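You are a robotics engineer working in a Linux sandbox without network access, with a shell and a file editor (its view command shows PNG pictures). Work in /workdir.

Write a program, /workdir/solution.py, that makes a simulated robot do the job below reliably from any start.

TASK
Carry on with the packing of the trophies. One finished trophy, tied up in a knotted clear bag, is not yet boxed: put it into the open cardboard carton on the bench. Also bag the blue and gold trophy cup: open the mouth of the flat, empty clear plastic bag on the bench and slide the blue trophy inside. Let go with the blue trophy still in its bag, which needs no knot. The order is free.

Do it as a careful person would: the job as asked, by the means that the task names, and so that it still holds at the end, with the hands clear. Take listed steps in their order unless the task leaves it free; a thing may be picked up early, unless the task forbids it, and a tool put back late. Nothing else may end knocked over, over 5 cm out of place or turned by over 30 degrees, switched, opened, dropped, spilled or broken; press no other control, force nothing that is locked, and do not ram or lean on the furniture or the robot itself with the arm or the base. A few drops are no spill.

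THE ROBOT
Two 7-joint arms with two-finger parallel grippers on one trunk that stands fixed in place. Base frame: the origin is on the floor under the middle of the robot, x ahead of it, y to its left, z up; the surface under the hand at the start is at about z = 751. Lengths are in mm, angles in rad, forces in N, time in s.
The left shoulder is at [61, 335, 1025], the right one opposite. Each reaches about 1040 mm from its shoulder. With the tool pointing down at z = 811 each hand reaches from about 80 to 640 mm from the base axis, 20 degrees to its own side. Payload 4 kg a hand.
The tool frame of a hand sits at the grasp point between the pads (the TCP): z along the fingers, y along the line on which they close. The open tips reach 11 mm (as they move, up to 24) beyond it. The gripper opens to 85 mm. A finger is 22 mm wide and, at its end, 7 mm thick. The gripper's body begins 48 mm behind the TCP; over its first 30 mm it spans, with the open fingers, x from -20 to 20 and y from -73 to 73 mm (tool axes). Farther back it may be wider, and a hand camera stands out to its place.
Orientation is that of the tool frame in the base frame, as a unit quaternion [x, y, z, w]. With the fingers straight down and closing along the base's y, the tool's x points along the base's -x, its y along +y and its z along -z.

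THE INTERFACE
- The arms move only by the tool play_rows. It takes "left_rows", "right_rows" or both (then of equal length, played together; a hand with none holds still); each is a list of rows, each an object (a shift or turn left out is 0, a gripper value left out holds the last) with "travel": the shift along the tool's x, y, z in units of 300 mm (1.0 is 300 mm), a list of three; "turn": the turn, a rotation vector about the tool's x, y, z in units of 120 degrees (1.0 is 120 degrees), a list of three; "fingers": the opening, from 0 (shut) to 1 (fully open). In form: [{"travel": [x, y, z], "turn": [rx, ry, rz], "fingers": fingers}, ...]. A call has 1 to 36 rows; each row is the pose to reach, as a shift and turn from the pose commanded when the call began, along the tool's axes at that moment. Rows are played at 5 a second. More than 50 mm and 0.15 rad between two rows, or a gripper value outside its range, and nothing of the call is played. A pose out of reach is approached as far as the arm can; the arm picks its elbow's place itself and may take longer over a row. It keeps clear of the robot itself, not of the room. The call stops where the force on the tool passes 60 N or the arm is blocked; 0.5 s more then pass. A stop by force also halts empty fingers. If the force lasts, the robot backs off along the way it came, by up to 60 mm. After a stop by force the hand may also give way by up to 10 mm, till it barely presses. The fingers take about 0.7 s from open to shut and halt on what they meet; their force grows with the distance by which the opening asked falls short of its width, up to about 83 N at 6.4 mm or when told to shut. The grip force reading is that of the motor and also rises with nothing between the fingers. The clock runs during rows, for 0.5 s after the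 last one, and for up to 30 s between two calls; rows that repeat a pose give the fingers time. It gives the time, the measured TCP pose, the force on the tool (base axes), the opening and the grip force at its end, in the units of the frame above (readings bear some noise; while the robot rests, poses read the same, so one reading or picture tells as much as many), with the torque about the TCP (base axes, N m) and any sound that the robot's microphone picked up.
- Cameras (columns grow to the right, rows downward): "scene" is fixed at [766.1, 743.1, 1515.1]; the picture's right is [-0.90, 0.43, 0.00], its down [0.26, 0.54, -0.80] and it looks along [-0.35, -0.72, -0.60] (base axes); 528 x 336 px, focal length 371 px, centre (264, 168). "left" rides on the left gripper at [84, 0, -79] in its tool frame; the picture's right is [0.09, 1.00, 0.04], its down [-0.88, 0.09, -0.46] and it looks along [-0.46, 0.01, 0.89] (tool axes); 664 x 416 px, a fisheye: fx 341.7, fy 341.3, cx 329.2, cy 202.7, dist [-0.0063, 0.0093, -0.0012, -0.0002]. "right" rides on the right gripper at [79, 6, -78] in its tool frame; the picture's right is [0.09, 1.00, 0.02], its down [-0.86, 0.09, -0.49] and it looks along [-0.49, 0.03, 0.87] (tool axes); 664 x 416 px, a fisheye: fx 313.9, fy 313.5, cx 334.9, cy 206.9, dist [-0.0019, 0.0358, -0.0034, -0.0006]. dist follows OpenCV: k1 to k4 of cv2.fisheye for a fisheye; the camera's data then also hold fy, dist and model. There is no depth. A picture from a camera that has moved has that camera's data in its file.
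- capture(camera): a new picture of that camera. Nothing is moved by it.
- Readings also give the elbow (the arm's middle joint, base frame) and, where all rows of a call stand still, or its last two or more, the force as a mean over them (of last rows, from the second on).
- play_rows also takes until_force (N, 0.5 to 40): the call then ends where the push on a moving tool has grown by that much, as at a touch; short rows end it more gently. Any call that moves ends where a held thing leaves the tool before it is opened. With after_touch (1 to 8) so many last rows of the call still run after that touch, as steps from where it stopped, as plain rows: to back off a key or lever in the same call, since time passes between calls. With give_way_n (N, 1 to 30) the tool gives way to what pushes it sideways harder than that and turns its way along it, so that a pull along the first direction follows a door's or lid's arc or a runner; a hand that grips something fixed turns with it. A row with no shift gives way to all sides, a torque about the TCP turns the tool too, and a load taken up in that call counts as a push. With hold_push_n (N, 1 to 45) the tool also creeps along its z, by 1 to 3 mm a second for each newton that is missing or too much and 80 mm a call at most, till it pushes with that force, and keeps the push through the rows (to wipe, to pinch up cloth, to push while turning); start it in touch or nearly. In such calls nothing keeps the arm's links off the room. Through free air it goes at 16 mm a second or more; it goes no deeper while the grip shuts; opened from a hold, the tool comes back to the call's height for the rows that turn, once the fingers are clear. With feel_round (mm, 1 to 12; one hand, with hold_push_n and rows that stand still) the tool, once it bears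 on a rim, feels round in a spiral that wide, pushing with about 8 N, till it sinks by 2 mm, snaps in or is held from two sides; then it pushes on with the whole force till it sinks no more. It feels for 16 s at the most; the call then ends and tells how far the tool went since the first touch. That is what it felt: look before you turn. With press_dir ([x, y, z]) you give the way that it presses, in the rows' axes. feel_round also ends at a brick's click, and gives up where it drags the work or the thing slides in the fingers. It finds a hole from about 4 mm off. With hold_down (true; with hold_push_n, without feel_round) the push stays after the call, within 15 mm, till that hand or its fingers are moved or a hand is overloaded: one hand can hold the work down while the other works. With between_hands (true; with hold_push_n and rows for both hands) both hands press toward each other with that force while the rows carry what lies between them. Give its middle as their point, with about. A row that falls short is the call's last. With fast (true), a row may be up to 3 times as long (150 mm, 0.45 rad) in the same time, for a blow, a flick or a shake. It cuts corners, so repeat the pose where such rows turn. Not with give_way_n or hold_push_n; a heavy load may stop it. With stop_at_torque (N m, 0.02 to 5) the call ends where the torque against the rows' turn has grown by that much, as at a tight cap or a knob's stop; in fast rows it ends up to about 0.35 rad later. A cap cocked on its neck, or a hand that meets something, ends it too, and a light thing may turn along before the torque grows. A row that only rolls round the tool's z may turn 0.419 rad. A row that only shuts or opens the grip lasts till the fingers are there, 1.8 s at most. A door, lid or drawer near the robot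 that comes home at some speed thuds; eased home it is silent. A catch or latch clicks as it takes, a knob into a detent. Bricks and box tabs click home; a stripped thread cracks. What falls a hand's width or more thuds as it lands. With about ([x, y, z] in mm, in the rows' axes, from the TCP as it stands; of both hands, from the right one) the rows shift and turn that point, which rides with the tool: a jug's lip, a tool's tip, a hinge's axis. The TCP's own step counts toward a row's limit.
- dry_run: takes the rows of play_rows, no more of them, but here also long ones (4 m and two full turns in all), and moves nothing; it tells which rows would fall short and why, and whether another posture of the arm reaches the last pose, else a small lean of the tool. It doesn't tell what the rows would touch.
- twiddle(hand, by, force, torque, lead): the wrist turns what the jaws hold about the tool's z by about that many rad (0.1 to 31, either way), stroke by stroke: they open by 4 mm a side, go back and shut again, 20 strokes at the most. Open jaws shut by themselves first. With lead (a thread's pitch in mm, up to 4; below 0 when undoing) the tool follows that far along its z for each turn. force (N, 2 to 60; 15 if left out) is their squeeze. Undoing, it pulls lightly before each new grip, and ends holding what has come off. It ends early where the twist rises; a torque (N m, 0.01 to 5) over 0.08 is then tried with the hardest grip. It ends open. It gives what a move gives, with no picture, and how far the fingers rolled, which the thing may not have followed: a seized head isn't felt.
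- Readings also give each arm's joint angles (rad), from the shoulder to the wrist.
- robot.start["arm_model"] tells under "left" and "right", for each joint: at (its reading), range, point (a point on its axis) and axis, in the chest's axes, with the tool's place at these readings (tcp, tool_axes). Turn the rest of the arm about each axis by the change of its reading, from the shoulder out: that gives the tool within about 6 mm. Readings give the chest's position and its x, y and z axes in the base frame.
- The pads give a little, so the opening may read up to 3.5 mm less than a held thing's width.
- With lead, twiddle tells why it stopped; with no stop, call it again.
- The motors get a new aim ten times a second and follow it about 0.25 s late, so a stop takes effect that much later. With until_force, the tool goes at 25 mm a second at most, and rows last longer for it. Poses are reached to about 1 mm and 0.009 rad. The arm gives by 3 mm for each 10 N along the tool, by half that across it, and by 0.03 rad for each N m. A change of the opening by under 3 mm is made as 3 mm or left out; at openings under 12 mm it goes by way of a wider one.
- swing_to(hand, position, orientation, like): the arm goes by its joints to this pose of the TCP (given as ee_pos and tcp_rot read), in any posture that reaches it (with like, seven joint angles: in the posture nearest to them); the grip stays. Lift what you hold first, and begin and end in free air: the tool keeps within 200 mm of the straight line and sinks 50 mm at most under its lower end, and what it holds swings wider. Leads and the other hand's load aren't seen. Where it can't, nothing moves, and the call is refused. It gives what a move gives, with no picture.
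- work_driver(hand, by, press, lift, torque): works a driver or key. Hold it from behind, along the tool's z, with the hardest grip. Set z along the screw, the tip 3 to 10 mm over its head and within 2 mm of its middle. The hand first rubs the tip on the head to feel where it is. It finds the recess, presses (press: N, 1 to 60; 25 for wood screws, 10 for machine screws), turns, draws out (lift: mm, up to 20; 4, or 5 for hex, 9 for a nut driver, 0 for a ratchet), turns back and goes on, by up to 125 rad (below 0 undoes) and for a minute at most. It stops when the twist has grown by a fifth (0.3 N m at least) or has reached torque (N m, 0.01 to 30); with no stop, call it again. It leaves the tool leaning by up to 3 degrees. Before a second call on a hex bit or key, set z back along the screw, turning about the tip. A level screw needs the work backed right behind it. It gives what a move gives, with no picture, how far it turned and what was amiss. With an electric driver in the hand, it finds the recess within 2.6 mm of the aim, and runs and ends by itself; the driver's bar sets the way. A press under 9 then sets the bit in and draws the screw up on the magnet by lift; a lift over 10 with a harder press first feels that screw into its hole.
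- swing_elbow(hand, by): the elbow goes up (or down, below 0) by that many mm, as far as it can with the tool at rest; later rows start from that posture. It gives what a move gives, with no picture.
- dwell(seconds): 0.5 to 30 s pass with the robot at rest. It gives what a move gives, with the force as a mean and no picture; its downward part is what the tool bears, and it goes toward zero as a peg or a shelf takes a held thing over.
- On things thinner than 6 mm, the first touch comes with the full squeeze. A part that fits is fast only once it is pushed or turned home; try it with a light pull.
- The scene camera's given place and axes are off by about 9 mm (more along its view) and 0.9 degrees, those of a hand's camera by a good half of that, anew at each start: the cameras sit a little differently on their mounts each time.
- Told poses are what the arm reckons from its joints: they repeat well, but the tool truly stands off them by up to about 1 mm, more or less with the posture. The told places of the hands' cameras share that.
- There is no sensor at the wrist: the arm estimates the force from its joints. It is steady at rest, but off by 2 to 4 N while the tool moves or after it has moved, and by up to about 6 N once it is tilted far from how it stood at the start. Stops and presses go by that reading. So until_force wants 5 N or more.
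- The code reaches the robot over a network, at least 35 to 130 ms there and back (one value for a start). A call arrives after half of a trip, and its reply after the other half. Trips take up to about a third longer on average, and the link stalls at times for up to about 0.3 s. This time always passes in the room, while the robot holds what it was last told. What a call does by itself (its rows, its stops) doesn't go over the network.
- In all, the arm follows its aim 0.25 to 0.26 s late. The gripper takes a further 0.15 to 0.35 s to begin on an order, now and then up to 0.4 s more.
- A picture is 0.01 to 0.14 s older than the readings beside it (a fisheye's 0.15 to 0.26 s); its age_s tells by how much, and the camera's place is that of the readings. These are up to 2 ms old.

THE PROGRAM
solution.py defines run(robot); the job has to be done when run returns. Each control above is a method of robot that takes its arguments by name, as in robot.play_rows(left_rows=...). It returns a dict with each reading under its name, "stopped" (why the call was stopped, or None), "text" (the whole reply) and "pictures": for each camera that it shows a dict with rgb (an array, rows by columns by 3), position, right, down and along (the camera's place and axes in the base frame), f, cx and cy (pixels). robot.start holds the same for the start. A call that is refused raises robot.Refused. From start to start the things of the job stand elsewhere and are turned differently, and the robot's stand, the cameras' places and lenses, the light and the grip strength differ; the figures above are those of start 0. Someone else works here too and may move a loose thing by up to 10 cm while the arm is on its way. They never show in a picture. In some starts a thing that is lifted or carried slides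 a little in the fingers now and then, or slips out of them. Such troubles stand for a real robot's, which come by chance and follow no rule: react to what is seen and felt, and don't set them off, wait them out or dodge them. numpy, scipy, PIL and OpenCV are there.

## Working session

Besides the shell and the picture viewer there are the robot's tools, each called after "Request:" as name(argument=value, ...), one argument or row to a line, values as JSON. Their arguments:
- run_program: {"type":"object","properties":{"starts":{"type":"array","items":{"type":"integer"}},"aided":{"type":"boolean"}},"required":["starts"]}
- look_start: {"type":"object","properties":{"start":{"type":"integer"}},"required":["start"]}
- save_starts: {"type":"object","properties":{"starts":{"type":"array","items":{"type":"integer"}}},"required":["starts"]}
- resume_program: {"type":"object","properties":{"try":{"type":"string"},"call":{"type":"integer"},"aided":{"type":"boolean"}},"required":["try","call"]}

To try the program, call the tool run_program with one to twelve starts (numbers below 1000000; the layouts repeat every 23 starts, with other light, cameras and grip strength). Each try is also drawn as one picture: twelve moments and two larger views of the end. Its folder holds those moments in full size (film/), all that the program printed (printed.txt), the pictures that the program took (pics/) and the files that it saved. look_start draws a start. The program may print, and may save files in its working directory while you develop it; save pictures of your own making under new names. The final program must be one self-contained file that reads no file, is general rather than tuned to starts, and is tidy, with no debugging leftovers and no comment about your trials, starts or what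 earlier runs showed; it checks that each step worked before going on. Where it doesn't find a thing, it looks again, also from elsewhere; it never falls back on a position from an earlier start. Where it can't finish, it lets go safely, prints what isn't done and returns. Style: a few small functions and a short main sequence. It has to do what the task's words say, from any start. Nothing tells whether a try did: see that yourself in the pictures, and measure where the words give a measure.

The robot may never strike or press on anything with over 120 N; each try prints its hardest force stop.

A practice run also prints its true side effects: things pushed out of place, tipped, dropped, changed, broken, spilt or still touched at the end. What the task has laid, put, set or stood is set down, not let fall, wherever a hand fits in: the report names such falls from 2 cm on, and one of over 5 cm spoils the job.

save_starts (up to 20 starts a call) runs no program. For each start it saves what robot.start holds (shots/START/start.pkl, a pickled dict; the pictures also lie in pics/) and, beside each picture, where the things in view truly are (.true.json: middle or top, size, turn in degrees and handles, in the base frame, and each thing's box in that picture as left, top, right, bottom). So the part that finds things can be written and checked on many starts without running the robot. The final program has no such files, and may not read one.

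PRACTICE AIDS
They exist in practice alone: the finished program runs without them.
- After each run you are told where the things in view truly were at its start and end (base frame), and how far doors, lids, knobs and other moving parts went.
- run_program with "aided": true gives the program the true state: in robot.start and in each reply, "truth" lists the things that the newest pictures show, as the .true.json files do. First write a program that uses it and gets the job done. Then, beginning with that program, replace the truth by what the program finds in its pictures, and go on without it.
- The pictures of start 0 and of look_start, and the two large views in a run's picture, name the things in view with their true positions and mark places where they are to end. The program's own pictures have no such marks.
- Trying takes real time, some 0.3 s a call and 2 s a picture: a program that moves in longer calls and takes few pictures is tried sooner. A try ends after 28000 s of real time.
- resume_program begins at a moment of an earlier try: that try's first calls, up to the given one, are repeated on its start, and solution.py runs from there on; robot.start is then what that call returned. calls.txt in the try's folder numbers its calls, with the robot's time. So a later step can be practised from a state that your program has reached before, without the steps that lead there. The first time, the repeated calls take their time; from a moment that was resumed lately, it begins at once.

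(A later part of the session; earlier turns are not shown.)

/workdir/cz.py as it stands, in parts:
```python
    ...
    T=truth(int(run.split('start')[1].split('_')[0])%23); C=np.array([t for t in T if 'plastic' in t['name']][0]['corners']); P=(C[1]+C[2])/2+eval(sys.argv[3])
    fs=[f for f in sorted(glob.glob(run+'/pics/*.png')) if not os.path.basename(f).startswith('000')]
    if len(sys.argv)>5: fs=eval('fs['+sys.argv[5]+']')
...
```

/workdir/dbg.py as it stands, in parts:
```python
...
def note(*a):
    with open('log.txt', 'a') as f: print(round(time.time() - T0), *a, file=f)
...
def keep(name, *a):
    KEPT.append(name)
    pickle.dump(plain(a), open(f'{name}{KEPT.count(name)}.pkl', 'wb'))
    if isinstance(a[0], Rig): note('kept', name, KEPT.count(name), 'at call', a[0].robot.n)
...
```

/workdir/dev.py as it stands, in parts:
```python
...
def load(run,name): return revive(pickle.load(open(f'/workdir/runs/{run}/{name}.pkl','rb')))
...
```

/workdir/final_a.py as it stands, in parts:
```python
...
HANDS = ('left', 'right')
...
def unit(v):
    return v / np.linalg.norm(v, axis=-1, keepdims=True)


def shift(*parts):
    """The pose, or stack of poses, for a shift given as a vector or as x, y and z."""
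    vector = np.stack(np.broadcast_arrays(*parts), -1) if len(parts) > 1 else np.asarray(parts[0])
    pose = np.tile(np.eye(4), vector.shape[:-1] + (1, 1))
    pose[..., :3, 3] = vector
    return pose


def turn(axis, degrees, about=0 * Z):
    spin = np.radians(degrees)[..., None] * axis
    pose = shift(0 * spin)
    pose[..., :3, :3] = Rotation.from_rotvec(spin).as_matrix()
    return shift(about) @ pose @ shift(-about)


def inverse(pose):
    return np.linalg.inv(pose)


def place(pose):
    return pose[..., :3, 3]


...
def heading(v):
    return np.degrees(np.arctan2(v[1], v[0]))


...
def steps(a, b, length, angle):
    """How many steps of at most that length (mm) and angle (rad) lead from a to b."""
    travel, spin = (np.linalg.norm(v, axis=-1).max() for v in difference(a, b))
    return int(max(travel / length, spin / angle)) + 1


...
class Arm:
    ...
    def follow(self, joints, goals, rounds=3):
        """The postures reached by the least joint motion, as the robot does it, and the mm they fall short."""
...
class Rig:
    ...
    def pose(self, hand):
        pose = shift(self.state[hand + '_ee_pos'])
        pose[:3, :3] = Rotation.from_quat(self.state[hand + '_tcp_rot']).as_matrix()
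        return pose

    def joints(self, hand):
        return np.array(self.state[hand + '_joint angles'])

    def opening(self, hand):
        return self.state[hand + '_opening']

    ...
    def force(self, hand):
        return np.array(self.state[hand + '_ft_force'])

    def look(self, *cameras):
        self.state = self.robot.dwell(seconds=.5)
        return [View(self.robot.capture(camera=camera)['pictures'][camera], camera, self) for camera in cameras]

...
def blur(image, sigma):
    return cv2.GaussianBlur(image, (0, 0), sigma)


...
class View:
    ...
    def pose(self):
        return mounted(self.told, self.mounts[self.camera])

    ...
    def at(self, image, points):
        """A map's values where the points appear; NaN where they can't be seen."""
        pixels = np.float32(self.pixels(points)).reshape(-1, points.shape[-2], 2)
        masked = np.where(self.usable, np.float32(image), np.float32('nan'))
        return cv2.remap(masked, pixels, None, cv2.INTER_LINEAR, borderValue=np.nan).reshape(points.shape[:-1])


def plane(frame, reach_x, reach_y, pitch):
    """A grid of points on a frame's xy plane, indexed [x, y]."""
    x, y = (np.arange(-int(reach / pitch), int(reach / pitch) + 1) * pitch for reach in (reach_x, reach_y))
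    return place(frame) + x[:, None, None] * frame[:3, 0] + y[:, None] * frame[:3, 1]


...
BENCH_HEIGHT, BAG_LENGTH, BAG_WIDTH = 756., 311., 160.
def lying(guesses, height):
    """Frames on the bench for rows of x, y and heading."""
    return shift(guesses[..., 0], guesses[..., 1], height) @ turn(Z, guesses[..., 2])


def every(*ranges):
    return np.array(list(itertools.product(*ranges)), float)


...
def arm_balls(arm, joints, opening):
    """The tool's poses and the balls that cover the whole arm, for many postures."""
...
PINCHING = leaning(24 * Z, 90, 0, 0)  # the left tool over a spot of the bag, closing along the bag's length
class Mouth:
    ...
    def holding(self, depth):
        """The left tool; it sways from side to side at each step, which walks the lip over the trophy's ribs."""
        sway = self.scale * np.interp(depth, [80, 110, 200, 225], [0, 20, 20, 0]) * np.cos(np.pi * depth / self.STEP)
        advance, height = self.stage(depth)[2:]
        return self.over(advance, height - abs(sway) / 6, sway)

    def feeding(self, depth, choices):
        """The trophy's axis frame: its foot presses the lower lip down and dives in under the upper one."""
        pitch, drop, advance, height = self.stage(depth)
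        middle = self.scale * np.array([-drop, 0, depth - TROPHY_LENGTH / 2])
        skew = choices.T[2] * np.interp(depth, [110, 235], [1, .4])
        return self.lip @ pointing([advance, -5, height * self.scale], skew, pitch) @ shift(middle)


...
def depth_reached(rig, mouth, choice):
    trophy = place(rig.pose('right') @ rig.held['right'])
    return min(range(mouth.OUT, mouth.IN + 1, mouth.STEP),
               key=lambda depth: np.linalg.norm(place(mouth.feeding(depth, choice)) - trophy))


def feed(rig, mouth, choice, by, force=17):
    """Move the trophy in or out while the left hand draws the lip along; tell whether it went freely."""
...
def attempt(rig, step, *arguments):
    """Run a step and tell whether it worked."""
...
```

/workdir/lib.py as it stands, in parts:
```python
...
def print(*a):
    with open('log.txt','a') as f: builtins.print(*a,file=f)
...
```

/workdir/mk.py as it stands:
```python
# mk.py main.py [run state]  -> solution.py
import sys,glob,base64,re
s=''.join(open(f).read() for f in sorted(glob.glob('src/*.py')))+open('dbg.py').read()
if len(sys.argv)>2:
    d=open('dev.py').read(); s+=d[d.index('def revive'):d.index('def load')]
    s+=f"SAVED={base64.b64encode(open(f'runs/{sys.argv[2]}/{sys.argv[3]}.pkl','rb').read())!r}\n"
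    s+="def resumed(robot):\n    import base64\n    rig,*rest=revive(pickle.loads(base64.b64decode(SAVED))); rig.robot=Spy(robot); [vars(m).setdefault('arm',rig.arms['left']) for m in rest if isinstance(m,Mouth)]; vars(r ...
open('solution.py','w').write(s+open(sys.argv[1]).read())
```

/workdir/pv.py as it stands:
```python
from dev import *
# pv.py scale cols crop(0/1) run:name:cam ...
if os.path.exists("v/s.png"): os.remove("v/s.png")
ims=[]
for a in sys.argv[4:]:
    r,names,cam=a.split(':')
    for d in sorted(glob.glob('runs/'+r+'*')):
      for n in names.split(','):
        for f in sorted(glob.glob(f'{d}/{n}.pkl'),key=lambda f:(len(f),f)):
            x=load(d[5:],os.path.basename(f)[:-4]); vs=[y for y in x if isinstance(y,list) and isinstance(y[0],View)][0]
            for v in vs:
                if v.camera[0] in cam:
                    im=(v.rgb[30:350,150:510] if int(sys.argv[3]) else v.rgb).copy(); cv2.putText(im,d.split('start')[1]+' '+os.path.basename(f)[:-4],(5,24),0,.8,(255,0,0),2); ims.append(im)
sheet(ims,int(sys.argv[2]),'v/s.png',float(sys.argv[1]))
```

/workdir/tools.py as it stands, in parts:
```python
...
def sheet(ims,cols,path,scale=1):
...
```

Request:
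run_program(
  starts=[150,151,152,153],
)

```text
start 150: the program ran to its end; ended at 281 s after 115 calls; force stops 0; side effects: none; picture: runs/116_start150/film.png
truly, at the start (base frame, mm): knotted trophy pack middle [321.0, 339.0, 764.0], turned 9.0 degrees; packing carton middle [789.0, -457.0, 810.0], turned 5.0 degrees; trophy cup middle [395.0, -156.0, 772.0], turned 97.0 degrees; clear plastic bag middle [638.0, 126.0, 743.0]
truly, at the end (base frame, mm): packing carton middle [789.0, -457.0, 810.0], turned 5.0 degrees; trophy cup middle [650.0, 131.0, 773.0], turned -15.0 degrees; clear plastic bag middle [643.0, 120.0, 770.0]; trophy cup middle [515.0, 390.0, 772.0], turned -74.0 degrees; trophy cup middle [774.0, 312.0, 780.0], turned -155.0 degrees; weighing tray middle [901.0, 109.0, 760.0], turned 6.0 degrees; shallow crate middle [765.0, 427.0, 791.0], turned 6.0 degrees; trophy cup middle [768.0, 427.0, 779.0], turned -3.0 degrees; trophy lid middle [889.0, 324.0, 784.0], turned -155.0 degrees
truly, parts that move: packing carton left flap turns from 0 (shut) to 125 (open) degrees: 125.1 at the start, 125.1 to 125.2 on the way, 125.2 at the end; packing carton rear flap turns from 0 (shut) to 110 (open) degrees: 96 at the start, 96 to 96 on the way, 96 at the end; packing carton near flap turns from 0 (shut) to 140 (open) degrees: 140.3 at the start, 140.3 to 140.4 on the way, 140.4 at the end; packing carton right flap turns from 0 (shut) to 110 (open) degrees: 104 at the start, 104 to 104.1 on the way, 104.1 at the end; stapler arm turns from 0 (shut) to 9 (open) degrees: -0 at the start, -0 to -0 on the way, -0 at the end

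start 151: the program ran to its end; ended at 288 s after 111 calls; force stops 0; side effects: none; picture: runs/116_start151/film.png
truly, at the start (base frame, mm): knotted trophy pack middle [340.0, 270.0, 773.0], turned 22.0 degrees; packing carton middle [751.0, -451.0, 820.0], turned -132.0 degrees; trophy cup middle [366.0, -219.0, 782.0], turned 90.0 degrees; clear plastic bag middle [640.0, 39.0, 752.0]; packing carton near flap middle [608.0, -324.0, 940.0], turned to 140.2 degrees (shut 0.0, open 140.0)
truly, at the end (base frame, mm): knotted trophy pack middle [755.0, -459.0, 789.0], turned -35.0 degrees; packing carton middle [750.0, -452.0, 820.0], turned -132.0 degrees; trophy cup middle [663.0, 41.0, 782.0], turned -1.0 degrees; clear plastic bag middle [649.0, 35.0, 779.0]; trophy cup middle [543.0, 317.0, 782.0], turned -80.0 degrees; trophy cup middle [796.0, 211.0, 790.0], turned -161.0 degrees; packing carton near flap middle [607.0, -325.0, 939.0], turned to 140.4 degrees (shut 0.0, open 140.0); weighing tray middle [903.0, -5.0, 767.0], turned 0.0 degrees; shallow crate middle [798.0, 328.0, 801.0], turned 0.0 degrees; trophy cup middle [801.0, 328.0, 789.0], turned -9.0 degrees; trophy lid middle [913.0, 212.0, 794.0], turned -161.0 degrees
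truly, parts that move: packing carton near flap turns from 0 (shut) to 140 (open) degrees: 140.2 at the start, 140.2 to 140.4 on the way, 140.4 at the end; packing carton right flap turns from 0 (shut) to 110 (open) degrees: 104 at the start, 104 to 104.1 on the way, 104.1 at the end; packing carton left flap turns from 0 (shut) to 125 (open) degrees: 125.1 at the start, 125.1 to 125.2 on the way, 125.2 at the end; packing carton rear flap turns from 0 (shut) to 110 (open) degrees: 96 at the start, 96 to 96 on the way, 96 at the end

start 152: the program ran to its end; ended at 298 s after 116 calls; force stops 0; side effects: none; picture: runs/116_start152/film.png
truly, at the start (base frame, mm): knotted trophy pack middle [313.0, 360.0, 881.0], turned 25.0 degrees; packing carton middle [903.0, -524.0, 934.0], turned -78.0 degrees; trophy cup middle [363.0, -211.0, 890.0], turned 73.0 degrees; clear plastic bag middle [664.0, 95.0, 857.0]
truly, at the end (base frame, mm): knotted trophy pack middle [903.0, -524.0, 902.0], turned -172.0 degrees; packing carton middle [903.0, -524.0, 934.0], turned -78.0 degrees; trophy cup middle [683.0, 95.0, 891.0], turned -4.0 degrees; clear plastic bag middle [663.0, 84.0, 887.0]; trophy cup middle [543.0, 408.0, 890.0], turned -78.0 degrees; trophy cup middle [835.0, 300.0, 899.0], turned 163.0 degrees
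truly, parts that move: packing carton near flap turns from 0 (shut) to 140 (open) degrees: 140.2 at the start, 140.2 to 140.3 on the way, 140.3 at the end; packing carton left flap turns from 0 (shut) to 125 (open) degrees: 125.1 at the start, 125.1 to 125.2 on the way, 125.2 at the end; packing carton rear flap turns from 0 (shut) to 110 (open) degrees: 96 at the start, 96 to 96 on the way, 96 at the end; packing carton right flap turns from 0 (shut) to 110 (open) degrees: 104 at the start, 104 to 104.1 on the way, 104.1 at the end

start 153: the program ran to its end; ended at 306 s after 119 calls; force stops 0; side effects: none; picture: runs/116_start153/film.png
truly, at the start (base frame, mm): knotted trophy pack middle [398.0, 291.0, 873.0], turned 4.0 degrees; packing carton middle [817.0, -635.0, 927.0], turned 9.0 degrees; trophy cup middle [364.0, -286.0, 883.0], turned 66.0 degrees; clear plastic bag middle [702.0, -18.0, 849.0]
truly, at the end (base frame, mm): packing carton middle [817.0, -635.0, 927.0], turned 9.0 degrees; trophy cup middle [716.0, -22.0, 883.0], turned -14.0 degrees; clear plastic bag middle [696.0, -39.0, 884.0]; trophy cup middle [620.0, 309.0, 883.0], turned -85.0 degrees; trophy cup middle [898.0, 166.0, 892.0], turned 156.0 degrees
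truly, parts that move: packing carton left flap turns from 0 (shut) to 125 (open) degrees: 125.1 at the start, 125.1 to 125.2 on the way, 125.2 at the end; packing carton rear flap turns from 0 (shut) to 110 (open) degrees: 96 at the start, 96 to 96 on the way, 96 at the end; packing carton near flap turns from 0 (shut) to 140 (open) degrees: 140.2 at the start, 140.2 to 140.4 on the way, 140.4 at the end; packing carton right flap turns from 0 (shut) to 110 (open) degrees: 104 at the start, 104 to 104.1 on the way, 104.1 at the end
```

```bash
cd /workdir; cat runs/116*/printed.txt; ls runs/116_start150/pics | grep png | tr '\n' ' '; ls runs/116_start150/film | tr '\n' ' '; tail -3 runs/116_start150/calls.txt | cut -c1-150
```

```text
000_left.png 000_right.png 000_scene.png 004_left.png 005_right.png 009_left.png 010_right.png 014_left.png 015_right.png 018_left.png 019_right.png 022_scene.png 037_right.png 040_right.png 055_right.png 056_scene.png 066_right.png 085_left.png 107_right.png 110_right.png 119_left.png 120_right.png 133_right.png 143_left.png 00_0s.png 01_18s.png 02_40s.png 03_61s.png 04_80s.png 05_95s.png 06_121s.png 07_145s.png 08_175s.png 09_196s.png 10_242s.png 11_281s.png 113 279.9 s play_rows
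114 281.0 s dwell
115 281.0 s capture
```

```bash
cd /workdir && cat > ends.py <<'E'
# ends.py RUN [cols] -> v/s.png : carton picture and last bag picture of each try
import sys,glob,cv2,numpy as np
ims=[]
for d in sorted(glob.glob(f'runs/{sys.argv[1]}*')):
    p=sorted(glob.glob(d+'/pics/*.png')); i=max(k for k,f in enumerate(p) if 'scene' in f)
    pair=[cv2.imread(p[min(i+1,len(p)-1)])[0:300,130:530],cv2.imread(p[-1])[30:330,190:590]]
    im=cv2.resize(np.hstack(pair),None,fx=.6,fy=.6,interpolation=cv2.INTER_AREA); cv2.putText(im,d.split('start')[1],(4,18),0,.6,(0,0,255),2); ims.append(im)
c=int(sys.argv[2]) if len(sys.argv)>2 else 2
ims+=[0*ims[0]]*(-len(ims)%c)
cv2.imwrite('v/s.png',np.vstack([np.hstack(ims[i:i+c]) for i in range(0,len(ims),c)]))
E
python ends.py 116
```

```text
(no output)
```

View /workdir/v/s.png

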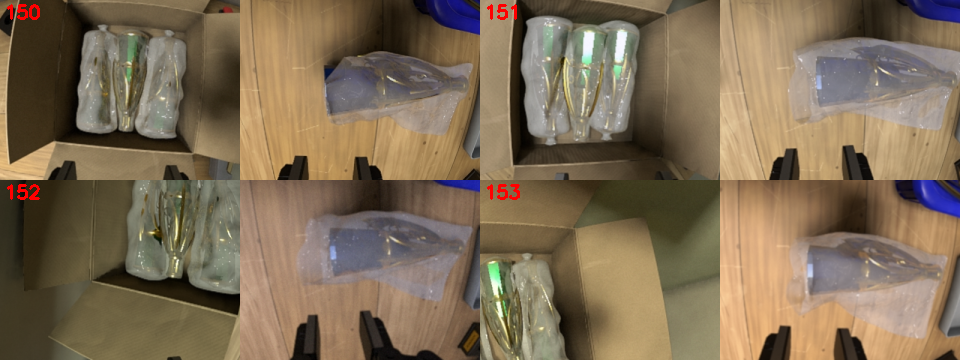

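```bash
cd /workdir && python - <<'E'
import cv2,numpy as np
d='runs/116_start150/pics/'; e='runs/116_start151/pics/'
import glob
g=lambda d,i: cv2.imread(sorted(glob.glob(d+'*.png'))[i])
gam=lambda im: np.uint8(255*(im/255.)**.7)
a=np.hstack([gam(g(d,-4))[:,80:580],gam(g(d,-3))[:,80:580]])
b=np.hstack([gam(g(d,-2))[:,80:580],cv2.resize(gam(g(d,-1))[90:298,290:540],None,fx=2,fy=2,interpolation=cv2.INTER_CUBIC)])
cv2.imwrite('v/s.png',np.vstack([a,b]))
E
sed -n '88,115p' runs/116_start150/calls.txt | cut -c1-110 | tr '\n' ';'
```

```text
88 201.4 s play_rows;89 203.2 s play_rows;90 208.8 s play_rows;91 210.7 s play_rows;92 211.5 s play_rows;93 213.2 s play_rows;94 214.3 s dwell;95 214.4 s capture;96 214.5 s capture;97 217.8 s play_rows;98 222.2 s play_rows;99 225.8 s play_rows;100 241.7 s play_rows;101 242.4 s play_rows;102 260.5 s play_rows;103 261.2 s play_rows;104 266.4 s play_rows;105 267.5 s dwell;106 267.6 s capture;107 269.0 s play_rows;108 270.9 s play_rows;109 272.9 s play_rows;110 274.8 s play_rows;111 276.5 s play_rows;112 277.9 s play_rows;113 279.9 s play_rows;114 281.0 s dwell;115 281.0 s capture;
```

View /workdir/v/s.png

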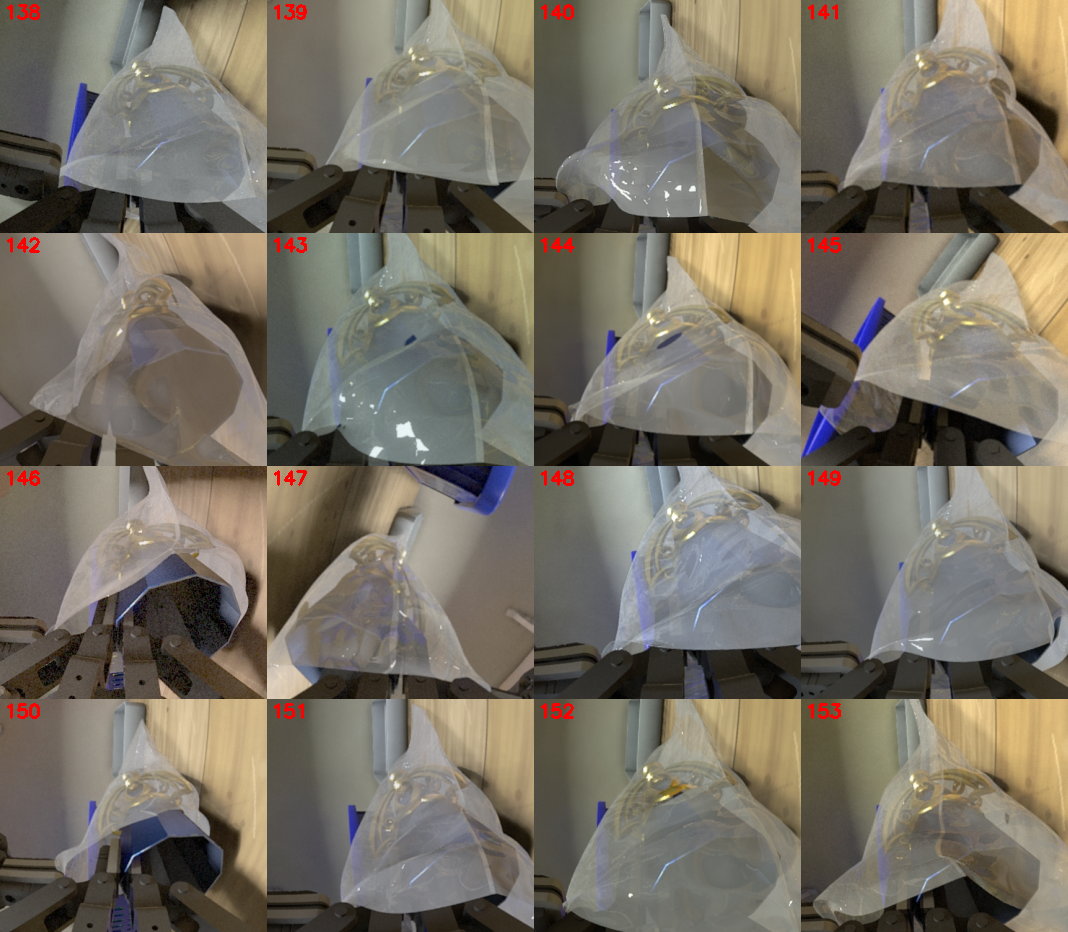

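```bash
cd /workdir; python - <<'E'
import cv2,numpy as np,glob
ims=[]
for d in sorted(glob.glob('runs/11[56]_*')):
    f=[f for f in sorted(glob.glob(d+'/pics/*.png')) if 'right' in f][-1]
    im=cv2.imread(f)[40:416,130:560]; m=im.mean()/255; im=np.uint8(255*(im/255.)**(np.log(.45)/np.log(m)))
    im=cv2.resize(im,None,fx=.62,fy=.62,interpolation=cv2.INTER_AREA); cv2.putText(im,d.split('start')[1],(4,18),0,.6,(0,0,255),2); ims.append(im)
cv2.imwrite('v/s.png',np.vstack([np.hstack(ims[i:i+4]) for i in range(0,16,4)]))
E
```

```text
(no output)
```

View /workdir/v/s.png

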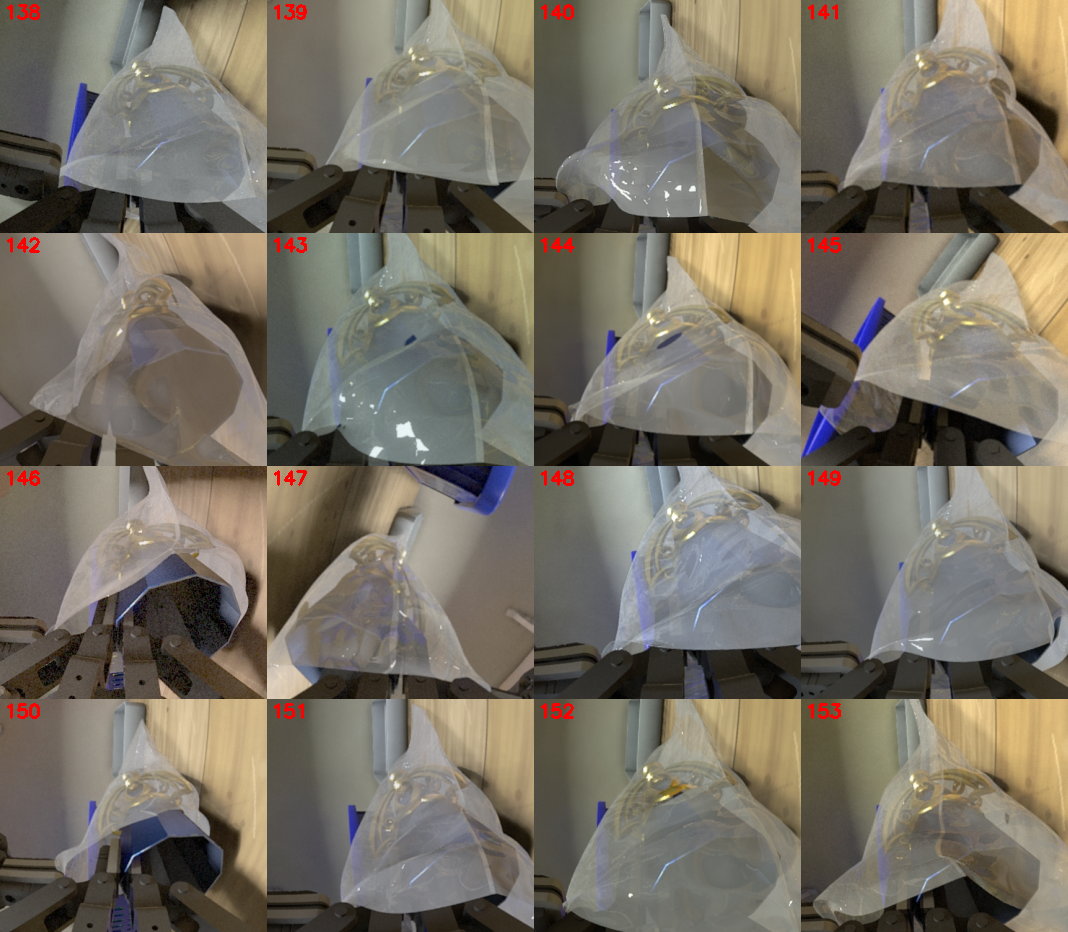

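```bash
cd /workdir && python mk.py e0.py && cat > t70.py <<'E'
from dev import *
out=[]
for d in sorted(glob.glob('runs/1*/feed1.pkl')+glob.glob('runs/089*/feed1.pkl')):
    r=d.split('/')[1]
    if not os.path.exists(f'runs/{r}/ready1.pkl'): continue
    rig,bench,*_=load(r,'ready1'); views,L,R=load(r,'feed1'); v=views[1]; k=bench.scale; axis=R@rig.held['right']
    a,al=every(range(0,360,6),range(-110,-84,5)).T
    fr=axis@turn(Z,a); pts=place(fr@shift(29*k,0,al*k)); facing=(fr[:,:3,0]*unit(place(v.pose)-pts)).sum(1)>.15
    out.append(f"{r.replace('start','')} {np.nanmean(v.at(v.blue,pts[facing])):.2f} {np.nanmean(v.at(v.blue,pts)):.2f}")
print(*out,sep=' | ')
E
python t70.py; grep -E "kept|feed 235|bare" runs/115_start146/log.txt; sed -n '118,130p' runs/115_start146/calls.txt | tr '\n' ';'; cat p2.py; cp final_a.py solution.py
```

```text
089_116 0.00 0.00 | 089_121 0.01 0.14 | 089_125 0.00 0.00 | 089_127 0.00 0.05 | 089_129 0.00 0.00 | 089_130 0.01 0.07 | 089_133 0.66 0.67 | 089_136 0.00 0.00 | 107_130 0.00 0.00 | 108_106 0.04 0.16 | 108_127 0.05 0.16 | 108_130 0.59 0.50 | 108_24 0.00 0.01 | 108_25 0.01 0.08 | 108_33 0.01 0.13 | 108_42 0.00 0.00 | 108_99 0.08 0.22 | 111_110 0.01 0.07 | 112_99 0.02 0.12 | 114_29 0.00 0.00 | 114_37 0.77 0.65 | 114_38 0.01 0.00 | 115_138 0.00 0.00 | 115_139 0.00 0.00 | 115_140 0.00 0.00 | 115_141 0.00 0.00 | 115_142 0.00 0.00 | 115_143 0.06 0.03 | 115_144 0.04 0.02 | 115_145 0.00 0.00 | 115_146 0.24 0.21 | 115_147 0.00 0.00 | 115_148 0.00 0.00 | 115_149 0.00 0.00
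173 kept above 1 at call 43
390 kept boxed 1 at call 51
412 kept state 1 at call 55
1129 kept ready 1 at call 115
1821 feed 235 (1.6, [1.0, -1.0, -0.0]) (3.6, [-1.0, -3.0, -2.0])
1849 bare 0.009
1937 end bare 0.005
118 257.3 s play_rows;119 275.5 s play_rows;120 276.2 s play_rows;121 296.9 s play_rows;122 297.6 s play_rows;123 303.6 s play_rows;124 304.6 s dwell;125 304.7 s capture;126 304.9 s capture;127 306.0 s dwell;128 306.1 s capture;129 307.5 s play_rows;130 308.9 s play_rows;
def run(robot):
    rig,bench,c,m=resumed(robot)
    if slide_in(rig,bench,m,c): attempt(rig,leave_in_bag,bench,m,c)
```

```bash
cd /workdir && cat > p6.py <<'E'

def cup_bare(rig,bench):
    (v,),axis,k=rig.look('right'),rig.pose('right')@rig.held['right'],bench.scale
    a,al=every(range(0,360,6),range(-110,-84,5)).T
    fr=axis@turn(Z,a); pts=place(fr@shift(29*k,0,al*k)); facing=(fr[:,:3,0]*unit(place(v.pose)-pts)).sum(1)>.15
    keep('x',[v]); b=np.nanmean(v.at(v.blue,pts[facing])); note('cup',round(b,2),rig.opening('left'),rig.opening('right'),rig.force('left'),rig.force('right')); return b
def run(robot):
    rig,bench,c,m=resumed(robot)
    if abs(rig.pose('left')[2,3]-m.holding(m.IN)[2,3])>20:
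        k=bench.scale=m.scale=.977; bench.height=741.; rig.mounts.update({n:np.zeros(6) for n in rig.mounts}); c=c*0; bench.empty_squeeze=99
        m.lip=rig.pose('left')@inverse(shift(76,0,112*k)@PINCHING); m.lip=lying(np.array([*m.lip[:2,3],heading(m.lip[:3,0])]),m.lip[2,3]); note(m.lip)
        rig.held['right']=inverse(rig.pose('right'))@m.feeding(m.IN,c)
    cup_bare(rig,bench)
    for back in 110,150:
        note(feed(rig,m,c,-back,11),depth_reached(rig,m,c)); cup_bare(rig,bench)
        note(feed(rig,m,c,back+50),depth_reached(rig,m,c))
        if cup_bare(rig,bench)<.15: break
    attempt(rig,leave_in_bag,bench,m,c)
E
python mk.py p6.py 115_start146 ready1
```

```text
(no output)
```

Request:
resume_program(
  try="116_start150",
  call=104,
  aided=true,
)

```text
start 150: the program ran to its end; ended at 325 s after 19 calls; force stops 1, the hardest at 487 N; side effects: bag was pushed out of place; picture: runs/117_start150/film.png
truly, at the start (base frame, mm): knotted trophy pack middle [321.0, 339.0, 764.0], turned 9.0 degrees; packing carton middle [789.0, -457.0, 810.0], turned 5.0 degrees; trophy cup middle [395.0, -156.0, 772.0], turned 97.0 degrees; clear plastic bag middle [638.0, 126.0, 743.0]
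truly, at the end (base frame, mm): packing carton middle [789.0, -457.0, 810.0], turned 5.0 degrees; trophy cup middle [463.0, 165.0, 761.0], turned 127.0 degrees; clear plastic bag middle [449.0, 189.0, 775.0]; trophy cup middle [515.0, 390.0, 772.0], turned -74.0 degrees; trophy cup middle [774.0, 312.0, 780.0], turned -155.0 degrees; weighing tray middle [901.0, 109.0, 760.0], turned 6.0 degrees; shallow crate middle [765.0, 428.0, 791.0], turned 6.0 degrees; trophy cup middle [767.0, 428.0, 779.0], turned 16.0 degrees; trophy lid middle [889.0, 324.0, 784.0], turned -155.0 degrees
truly, parts that move: packing carton left flap turns from 0 (shut) to 125 (open) degrees: 125.1 at the start, 125.1 to 125.2 on the way, 125.2 at the end; packing carton rear flap turns from 0 (shut) to 110 (open) degrees: 96 at the start, 96 to 96 on the way, 96 at the end; packing carton near flap turns from 0 (shut) to 140 (open) degrees: 140.3 at the start, 140.3 to 140.4 on the way, 140.4 at the end; packing carton right flap turns from 0 (shut) to 110 (open) degrees: 104 at the start, 104 to 104.1 on the way, 104.1 at the end
Setback: the trophy sticks out of its bag
```

Request:
resume_program(
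  try="115_start146",
  call=123,
  aided=true,
)

```text
start 146: the program ran to its end; ended at 427 s after 29 calls; force stops 0; side effects: bag was pushed out of place; picture: runs/118_start146/film.png
truly, at the start (base frame, mm): knotted trophy pack middle [357.0, 349.0, 874.0], turned -5.0 degrees; packing carton middle [744.0, -274.0, 927.0], turned -174.0 degrees; trophy cup middle [421.0, -230.0, 884.0], turned 73.0 degrees; clear plastic bag middle [724.0, 78.0, 850.0]; packing carton right flap middle [563.0, -293.0, 1087.0], turned to 104.0 degrees (shut 0.0, open 110.0); packing carton near flap middle [721.0, -56.0, 1065.0], turned to 140.3 degrees (shut 0.0, open 140.0)
truly, at the end (base frame, mm): knotted trophy pack middle [742.0, -285.0, 884.0], turned -80.0 degrees; packing carton middle [744.0, -274.0, 927.0], turned -174.0 degrees; trophy cup middle [662.0, 82.0, 884.0], turned 6.0 degrees; clear plastic bag middle [678.0, 61.0, 885.0]; packing carton near flap middle [721.0, -56.0, 1065.0], turned to 140.4 degrees (shut 0.0, open 140.0); trophy cup middle [736.0, -192.0, 891.0], turned -154.0 degrees; bagged trophy middle [736.0, -192.0, 883.0]; packing carton right flap middle [563.0, -293.0, 1087.0], turned to 104.1 degrees (shut 0.0, open 110.0); trophy cup middle [603.0, 393.0, 884.0], turned -78.0 degrees; trophy cup middle [897.0, 284.0, 893.0], turned 163.0 degrees
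truly, parts that move: packing carton right flap turns from 0 (shut) to 110 (open) degrees: 104 at the start, 104 to 104.1 on the way, 104.1 at the end; packing carton near flap turns from 0 (shut) to 140 (open) degrees: 140.3 at the start, 140.3 to 140.4 on the way, 140.4 at the end; packing carton rear flap turns from 0 (shut) to 110 (open) degrees: 96 at the start, 96 to 96 on the way, 96 at the end; packing carton left flap turns from 0 (shut) to 125 (open) degrees: 125.1 at the start, 125.1 to 125.2 on the way, 125.2 at the end
Setback: the trophy sticks out of its bag
```

```bash
cd /workdir && cp final_a.py solution.py; cat runs/117_start150/log.txt | cut -c1-220; cat runs/118_start146/log.txt | cut -c1-220; tail -20 runs/117_start150/calls.txt | cut -c1-160; python pv.py 0.5 5 1 '117:x*:r' '118:x*:r'
```

```text
796 [[  1.    -0.09   0.   486.12]
 [  0.09   1.     0.   112.95]
 [  0.     0.     1.   739.76]
 [  0.     0.     0.     1.  ]]
815 cup 0.65 1.7 5.9 [ 4.1  1.1 -3.9] [-5.2  0.8 -3.5]
1078 STOP call 4 play_rows row 12 (left hand): the force on the tool changed by as much as  [0.1, 0.1, 1.7] [2.2, 0.9, -7.6]
1078 False 140
1097 cup 0.48 1.7 5.9 [ 0.5 -0.3  0.9] [ 2.2  1.1 -6.9]
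1242 STOP call 7 play_rows row 13 (left hand): the force on the tool passed its limit at 48 [1.7, 0.6, 11.1] [-0.4, 1.8, -5.1]
1242 False 165
1253 cup 0.0 0.0 0.0 [ 1.5 -0.7  0. ] [ 1.2  1.4 -6.3]
1331 end bare 0.065
1331 SETBACK the trophy sticks out of its bag 324.9
856 cup 0.25 1.6 3.6 [ 0.6 -1.8 -0.7] [-1.4 -2.8 -1.7]
1056 True 125
1063 cup 0.39 1.6 3.1 [ 0.7  0.9 -1. ] [ 0.  -1.8 -1.5]
1290 True 235
1300 cup 0.37 1.6 3.1 [ 4.2  1.  -2.3] [-2.7 -3.   1.1]
1509 STOP call 14 play_rows row 7 (right hand): the force on the tool changed by as much as  [0.9, -1.1, -0.1] [-1.1, -1.1, -2.0]
1509 False 150
1518 cup 0.58 1.6 3.6 [ 0.9 -1.2 -0.3] [-1.2 -1.1 -1.8]
1574 STOP call 17 play_rows row 10 (right hand): the force on the tool changed by as much as [1.7, -1.1, 1.1] [-1.0, -2.2, -2.1]
1574 False 170
1583 cup 0.62 1.6 3.6 [ 2.1 -1.1  0.7] [-0.9 -2.3 -2.2]
1648 end bare 0.124
1648 SETBACK the trophy sticks out of its bag 426.8
104 266.4 s play_rows
105 267.5 s dwell
106 268.6 s dwell
107 268.7 s capture
108 284.9 s play_rows
109 294.8 s play_rows
110 295.9 s dwell
111 295.9 s capture
112 306.0 s play_rows
113 307.1 s dwell
114 307.2 s capture
115 308.6 s play_rows
116 314.4 s play_rows
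117 316.4 s play_rows
118 318.3 s play_rows
119 320.3 s play_rows
120 321.8 s play_rows
121 323.8 s play_rows
122 324.9 s dwell
123 325.0 s capture
```

View /workdir/v/s.png

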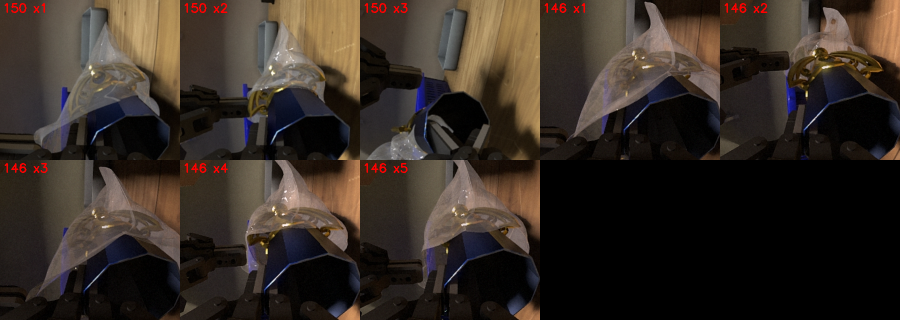

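```bash
cd /workdir; python mk.py e0.py && cat > t71.py <<'E'
from dev import *
out=[];ims=[]
for f in sorted(glob.glob('runs/1*/mouth*.pkl')+glob.glob('runs/08[09]*/mouth*.pkl')+glob.glob('runs/091*/mouth*.pkl')):
    r=f.split('/')[1]; n=int(f.split('mouth')[1][:-4])
    log=[l.split(' ',1)[1] for l in open(f'runs/{r}/log.txt') if ' ' in l]
    pin=[i for i,l in enumerate(log) if l.startswith('pinch')]
    if n>len(pin) or float(log[pin[n-1]].split()[-2])==0: continue
    nb=sum(l.startswith('find bag') and l.rstrip().endswith(' 0.]') or l.startswith('find bag') and l.rstrip().endswith('-0.]') for l in log[:pin[n-1]])
    try: _,bench,near,frame=load(r,f'near_bag{nb}')
    except Exception as e: continue
    v=[y for y in load(r,f'mouth{n}') if isinstance(y,list)][0][0]; k=bench.scale
    lip=(frame if steps(near,frame,8,.06)>1 else near)@shift(-BAG_LENGTH*k/2,0,0)
    m=v.at(blur(v.film,2),plane(lip@shift(35,0,2),15,30,2)); val=np.mean(m[~np.isnan(m)]>.2)
    out.append(f"{r.replace('start','')}/{n} {val:.2f}")
    if n>1 or val<.9 or r.startswith('115_start14') and r[-1] in '01':
        g=plane(lip@shift(30,0,2),80,100,1.2); im=np.uint8(np.nan_to_num(np.dstack([v.at(v.rgb[...,c],g) for c in range(3)]))).transpose(1,0,2)[::-1].copy(); cv2.putText(im,out[-1],(2,12),0,.4,(255,0,0),1); ims.append(im)
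print(*out,sep=' | '); sheet(ims,7,'v/s.png',1.1)
E
python t71.py; cp final_a.py solution.py
```

```text
080_101/1 1.00 | 080_102/1 1.00 | 080_104/1 1.00 | 080_106/2 1.00 | 080_110/1 0.95 | 080_111/1 1.00 | 080_114/1 0.87 | 080_92/1 0.93 | 080_96/1 0.91 | 080_99/1 1.00 | 089_116/1 0.85 | 089_121/1 1.00 | 089_125/1 1.00 | 089_127/1 1.00 | 089_129/1 0.93 | 089_130/2 0.97 | 089_133/1 0.95 | 089_136/1 1.00 | 091_129/1 0.94 | 091_25/2 1.00 | 091_25/4 0.83 | 091_25/5 0.94 | 091_32/1 0.95 | 107_130/1 1.00 | 108_106/1 0.95 | 108_127/1 0.95 | 108_130/1 0.73 | 108_24/1 0.99 | 108_25/1 0.74 | 108_33/1 0.89 | 108_42/1 1.00 | 108_99/2 1.00 | 112_99/1 0.76 | 113_29/1 0.94 | 113_37/1 0.65 | 113_38/1 0.66 | 113_41/1 0.50 | 114_29/1 0.28 | 114_37/2 1.00 | 114_37/3 1.00 | 114_38/1 0.63 | 115_138/1 1.00 | 115_139/1 0.99 | 115_140/1 1.00 | 115_141/1 0.98 | 115_142/1 0.83 | 115_143/1 0.95 | 115_144/1 0.98 | 115_145/1 0.70 | 115_146/1 1.00 | 115_147/1 0.94 | 115_148/1 0.96 | 115_149/1 0.79
```

View /workdir/v/s.png

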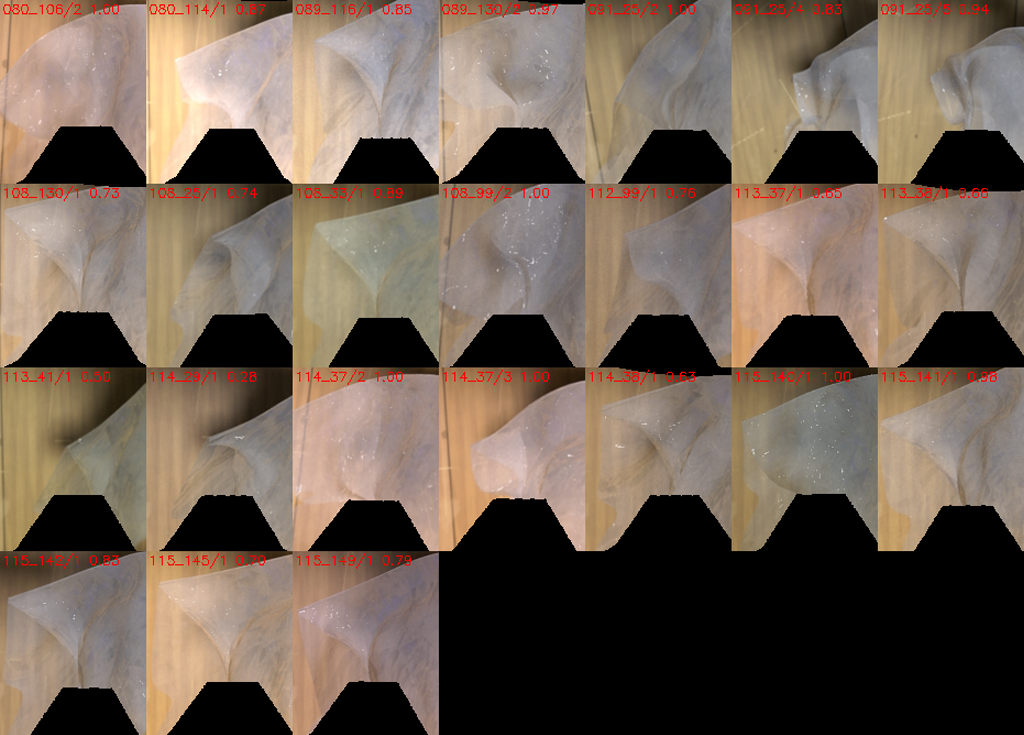

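```bash
cd /workdir && grep -H "passed its limit" runs/0[7-9]*/log.txt runs/1*/log.txt | cut -c1-170; echo; for f in runs/0[89]*/log.txt runs/1*/log.txt; do n=$(grep -c "feed False" $f); [ $n -gt 0 ] && echo -n "$(dirname $f | cut -c6-):$n "; done; echo; grep -H -E "^[0-9]+ bare 0\.(0[6-9]|[1-9])" runs/0[89]*/log.txt runs/1*/log.txt | cut -c6-70 | tr '\n' ';'; ls runs/117_start150/film
```

```text
runs/080_start110/log.txt:801 STOP call 121 play_rows row 11 (left hand): the force on the tool passed its limit at 60 [1.3, -1.1, 0.8] [1.8, -3.6, -3.6]
runs/080_start110/log.txt:946 STOP call 123 play_rows row 14 (left hand): the force on the tool passed its limit at 90 [-1.8, -0.4, -0.5] [-0.8, 0.7, 1.5]
runs/108_start130/log.txt:649 STOP call 79 play_rows row 4 (left hand): the force on the tool passed its limit at 60  [0.2, 0.4, 0.1] [1.4, 0.1, -0.8]
runs/117_start150/log.txt:1242 STOP call 7 play_rows row 13 (left hand): the force on the tool passed its limit at 48 [1.7, 0.6, 11.1] [-0.4, 1.8, -5.1]

114_start37:1 115_start142:1 
091_start25/log.txt:972 bare 0.217;091_start25/log.txt:1224 bare 0.207;091_start25/log.txt:1594 bare 0.212;091_start25/log.txt:2278 bare 0.206;091_start25/log.txt:2443 bare 0.248;091_start25/log.txt:2686 bare 0.193;091_start25/log.txt:2974 bare 0.197;091_start25/log.txt:3247 bare 0.229;091_start25/log.txt:4216 bare 0.253;091_start25/log.txt:4524 bare 0.219;091_start25/log.txt:4900 bare 0.212;095_start25/log.txt:867 bare 0.227;098_start25/log.txt:155 bare 0.208;108_start130/log.txt:556 bare 0.252;108_start130/log.txt:672 bare 0.197;108_start130/log.txt:809 bare 0.162;114_start37/log.txt:1603 bare 0.214;114_start37/log.txt:2952 bare 0.34;00_0s.png
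01_18s.png
02_46s.png
03_66s.png
04_85s.png
05_113s.png
06_136s.png
07_162s.png
08_196s.png
09_222s.png
10_285s.png
11_325s.png
```

```bash
cd /workdir && grep -H "near the other" runs/0[7-9]*/log.txt runs/1*/log.txt | cut -c1-130; grep -E "choice" runs/115_start142/log.txt | tail -1 | cut -c1-420; grep -A3 -E "choice" runs/115_start142/log.txt | tail -4 | cut -c1-250;  python mk.py e0.py && cat > t72.py <<'E'
from dev import *
for r in ['115_start142','080_start96','115_start148','115_start139','115_start145','115_start147']:
    rig,bench,c,m=load(r,'ready1'); m.arm=rig.arms['left']; q={h:rig.joints(h)[None] for h in HANDS}; o=[]
    for d in range(-75,240,5):
        q['left']=rig.arms['left'].follow(q['left'],m.holding(d)[None])[0]; q['right']=rig.arms['right'].follow(q['right'],(m.feeding(d,c)@inverse(rig.held['right']))[None])[0]
        L=arm_balls(rig.arms['left'],q['left'],0)[1][0]; R=arm_balls(rig.arms['right'],q['right'],5)[1][0]
        g=cdist(L[:,:3],R[:,:3])-L[:,3:]-R[:,3]; i,j=np.unravel_index(g.argmin(),g.shape)
        if d in(-75,-55,-40,-25,-15,-5,40,235): o.append(f'{d}:{g.min():.0f}({i},{j})')
    print(r,c[:3].round(),*o)
E
python t72.py; cp final_a.py solution.py
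```

```text
runs/115_start142/log.txt:1035 STOP call 134 play_rows row 8 (left hand): the arm was blocked (arm near the other arm); [0.0, -2.3
636 choice [   1.   27.   12.   26.  -11.   -6.   -5.    3.    2.   -2. -101.] [30. 30. 30. 30. 30. 30. 30. 30. 30. 30. 30. 30. 30. 30. 30. 30. 30. 30. 30. 30. 30. 30. 30. 30. 30. 30. 30. 30. 30. 30. 30. 30. 30. 30. 30. 30. 30. 30. 30. 30. 30. 30. 30. 30.]
636 choice [   1.   27.   12.   26.  -11.   -6.   -5.    3.    2.   -2. -101.] [30. 30. 30. 30. 30. 30. 30. 30. 30. 30. 30. 30. 30. 30. 30. 30. 30. 30. 30. 30. 30. 30. 30. 30. 30. 30. 30. 30. 30. 30. 30. 30. 30. 30. 30. 30. 30. 30. 30. 30. 30. 30. 30
852 find trophy 0.32 [-1.  1. -5.]
871 close trophy 0.12
901 held 5.2 84.4
115_start142 [ 1. 27. 12.] -75:29(3,21) -55:27(3,22) -40:28(3,23) -25:26(3,23) -15:30(3,23) -5:35(3,24) 40:89(2,12) 235:11(13,15)
080_start96 [ 1. 29. 11.] -75:27(3,21) -55:26(3,22) -40:27(3,22) -25:27(3,23) -15:31(3,23) -5:37(3,23) 40:93(2,12) 235:15(13,15)
115_start148 [1. 2. 0.] -75:26(3,23) -55:23(3,23) -40:21(3,24) -25:19(3,24) -15:30(3,24) -5:37(2,24) 40:63(1,12) 235:3(13,15)
115_start139 [ 1.  1. -0.] -75:35(3,23) -55:32(3,23) -40:31(3,24) -25:29(3,24) -15:39(3,24) -5:50(3,25) 40:78(1,12) 235:-1(13,15)
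115_start145 [  1. -32.  -4.] -75:58(2,22) -55:55(2,23) -40:54(2,23) -25:52(3,24) -15:54(2,24) -5:59(2,24) 40:93(1,12) 235:22(13,15)
115_start147 [ -1. -21.   0.] -75:45(1,29) -55:53(1,29) -40:61(1,29) -25:62(2,12) -15:69(2,12) -5:76(1,12) 40:82(16,17) 235:2(13,19)
```

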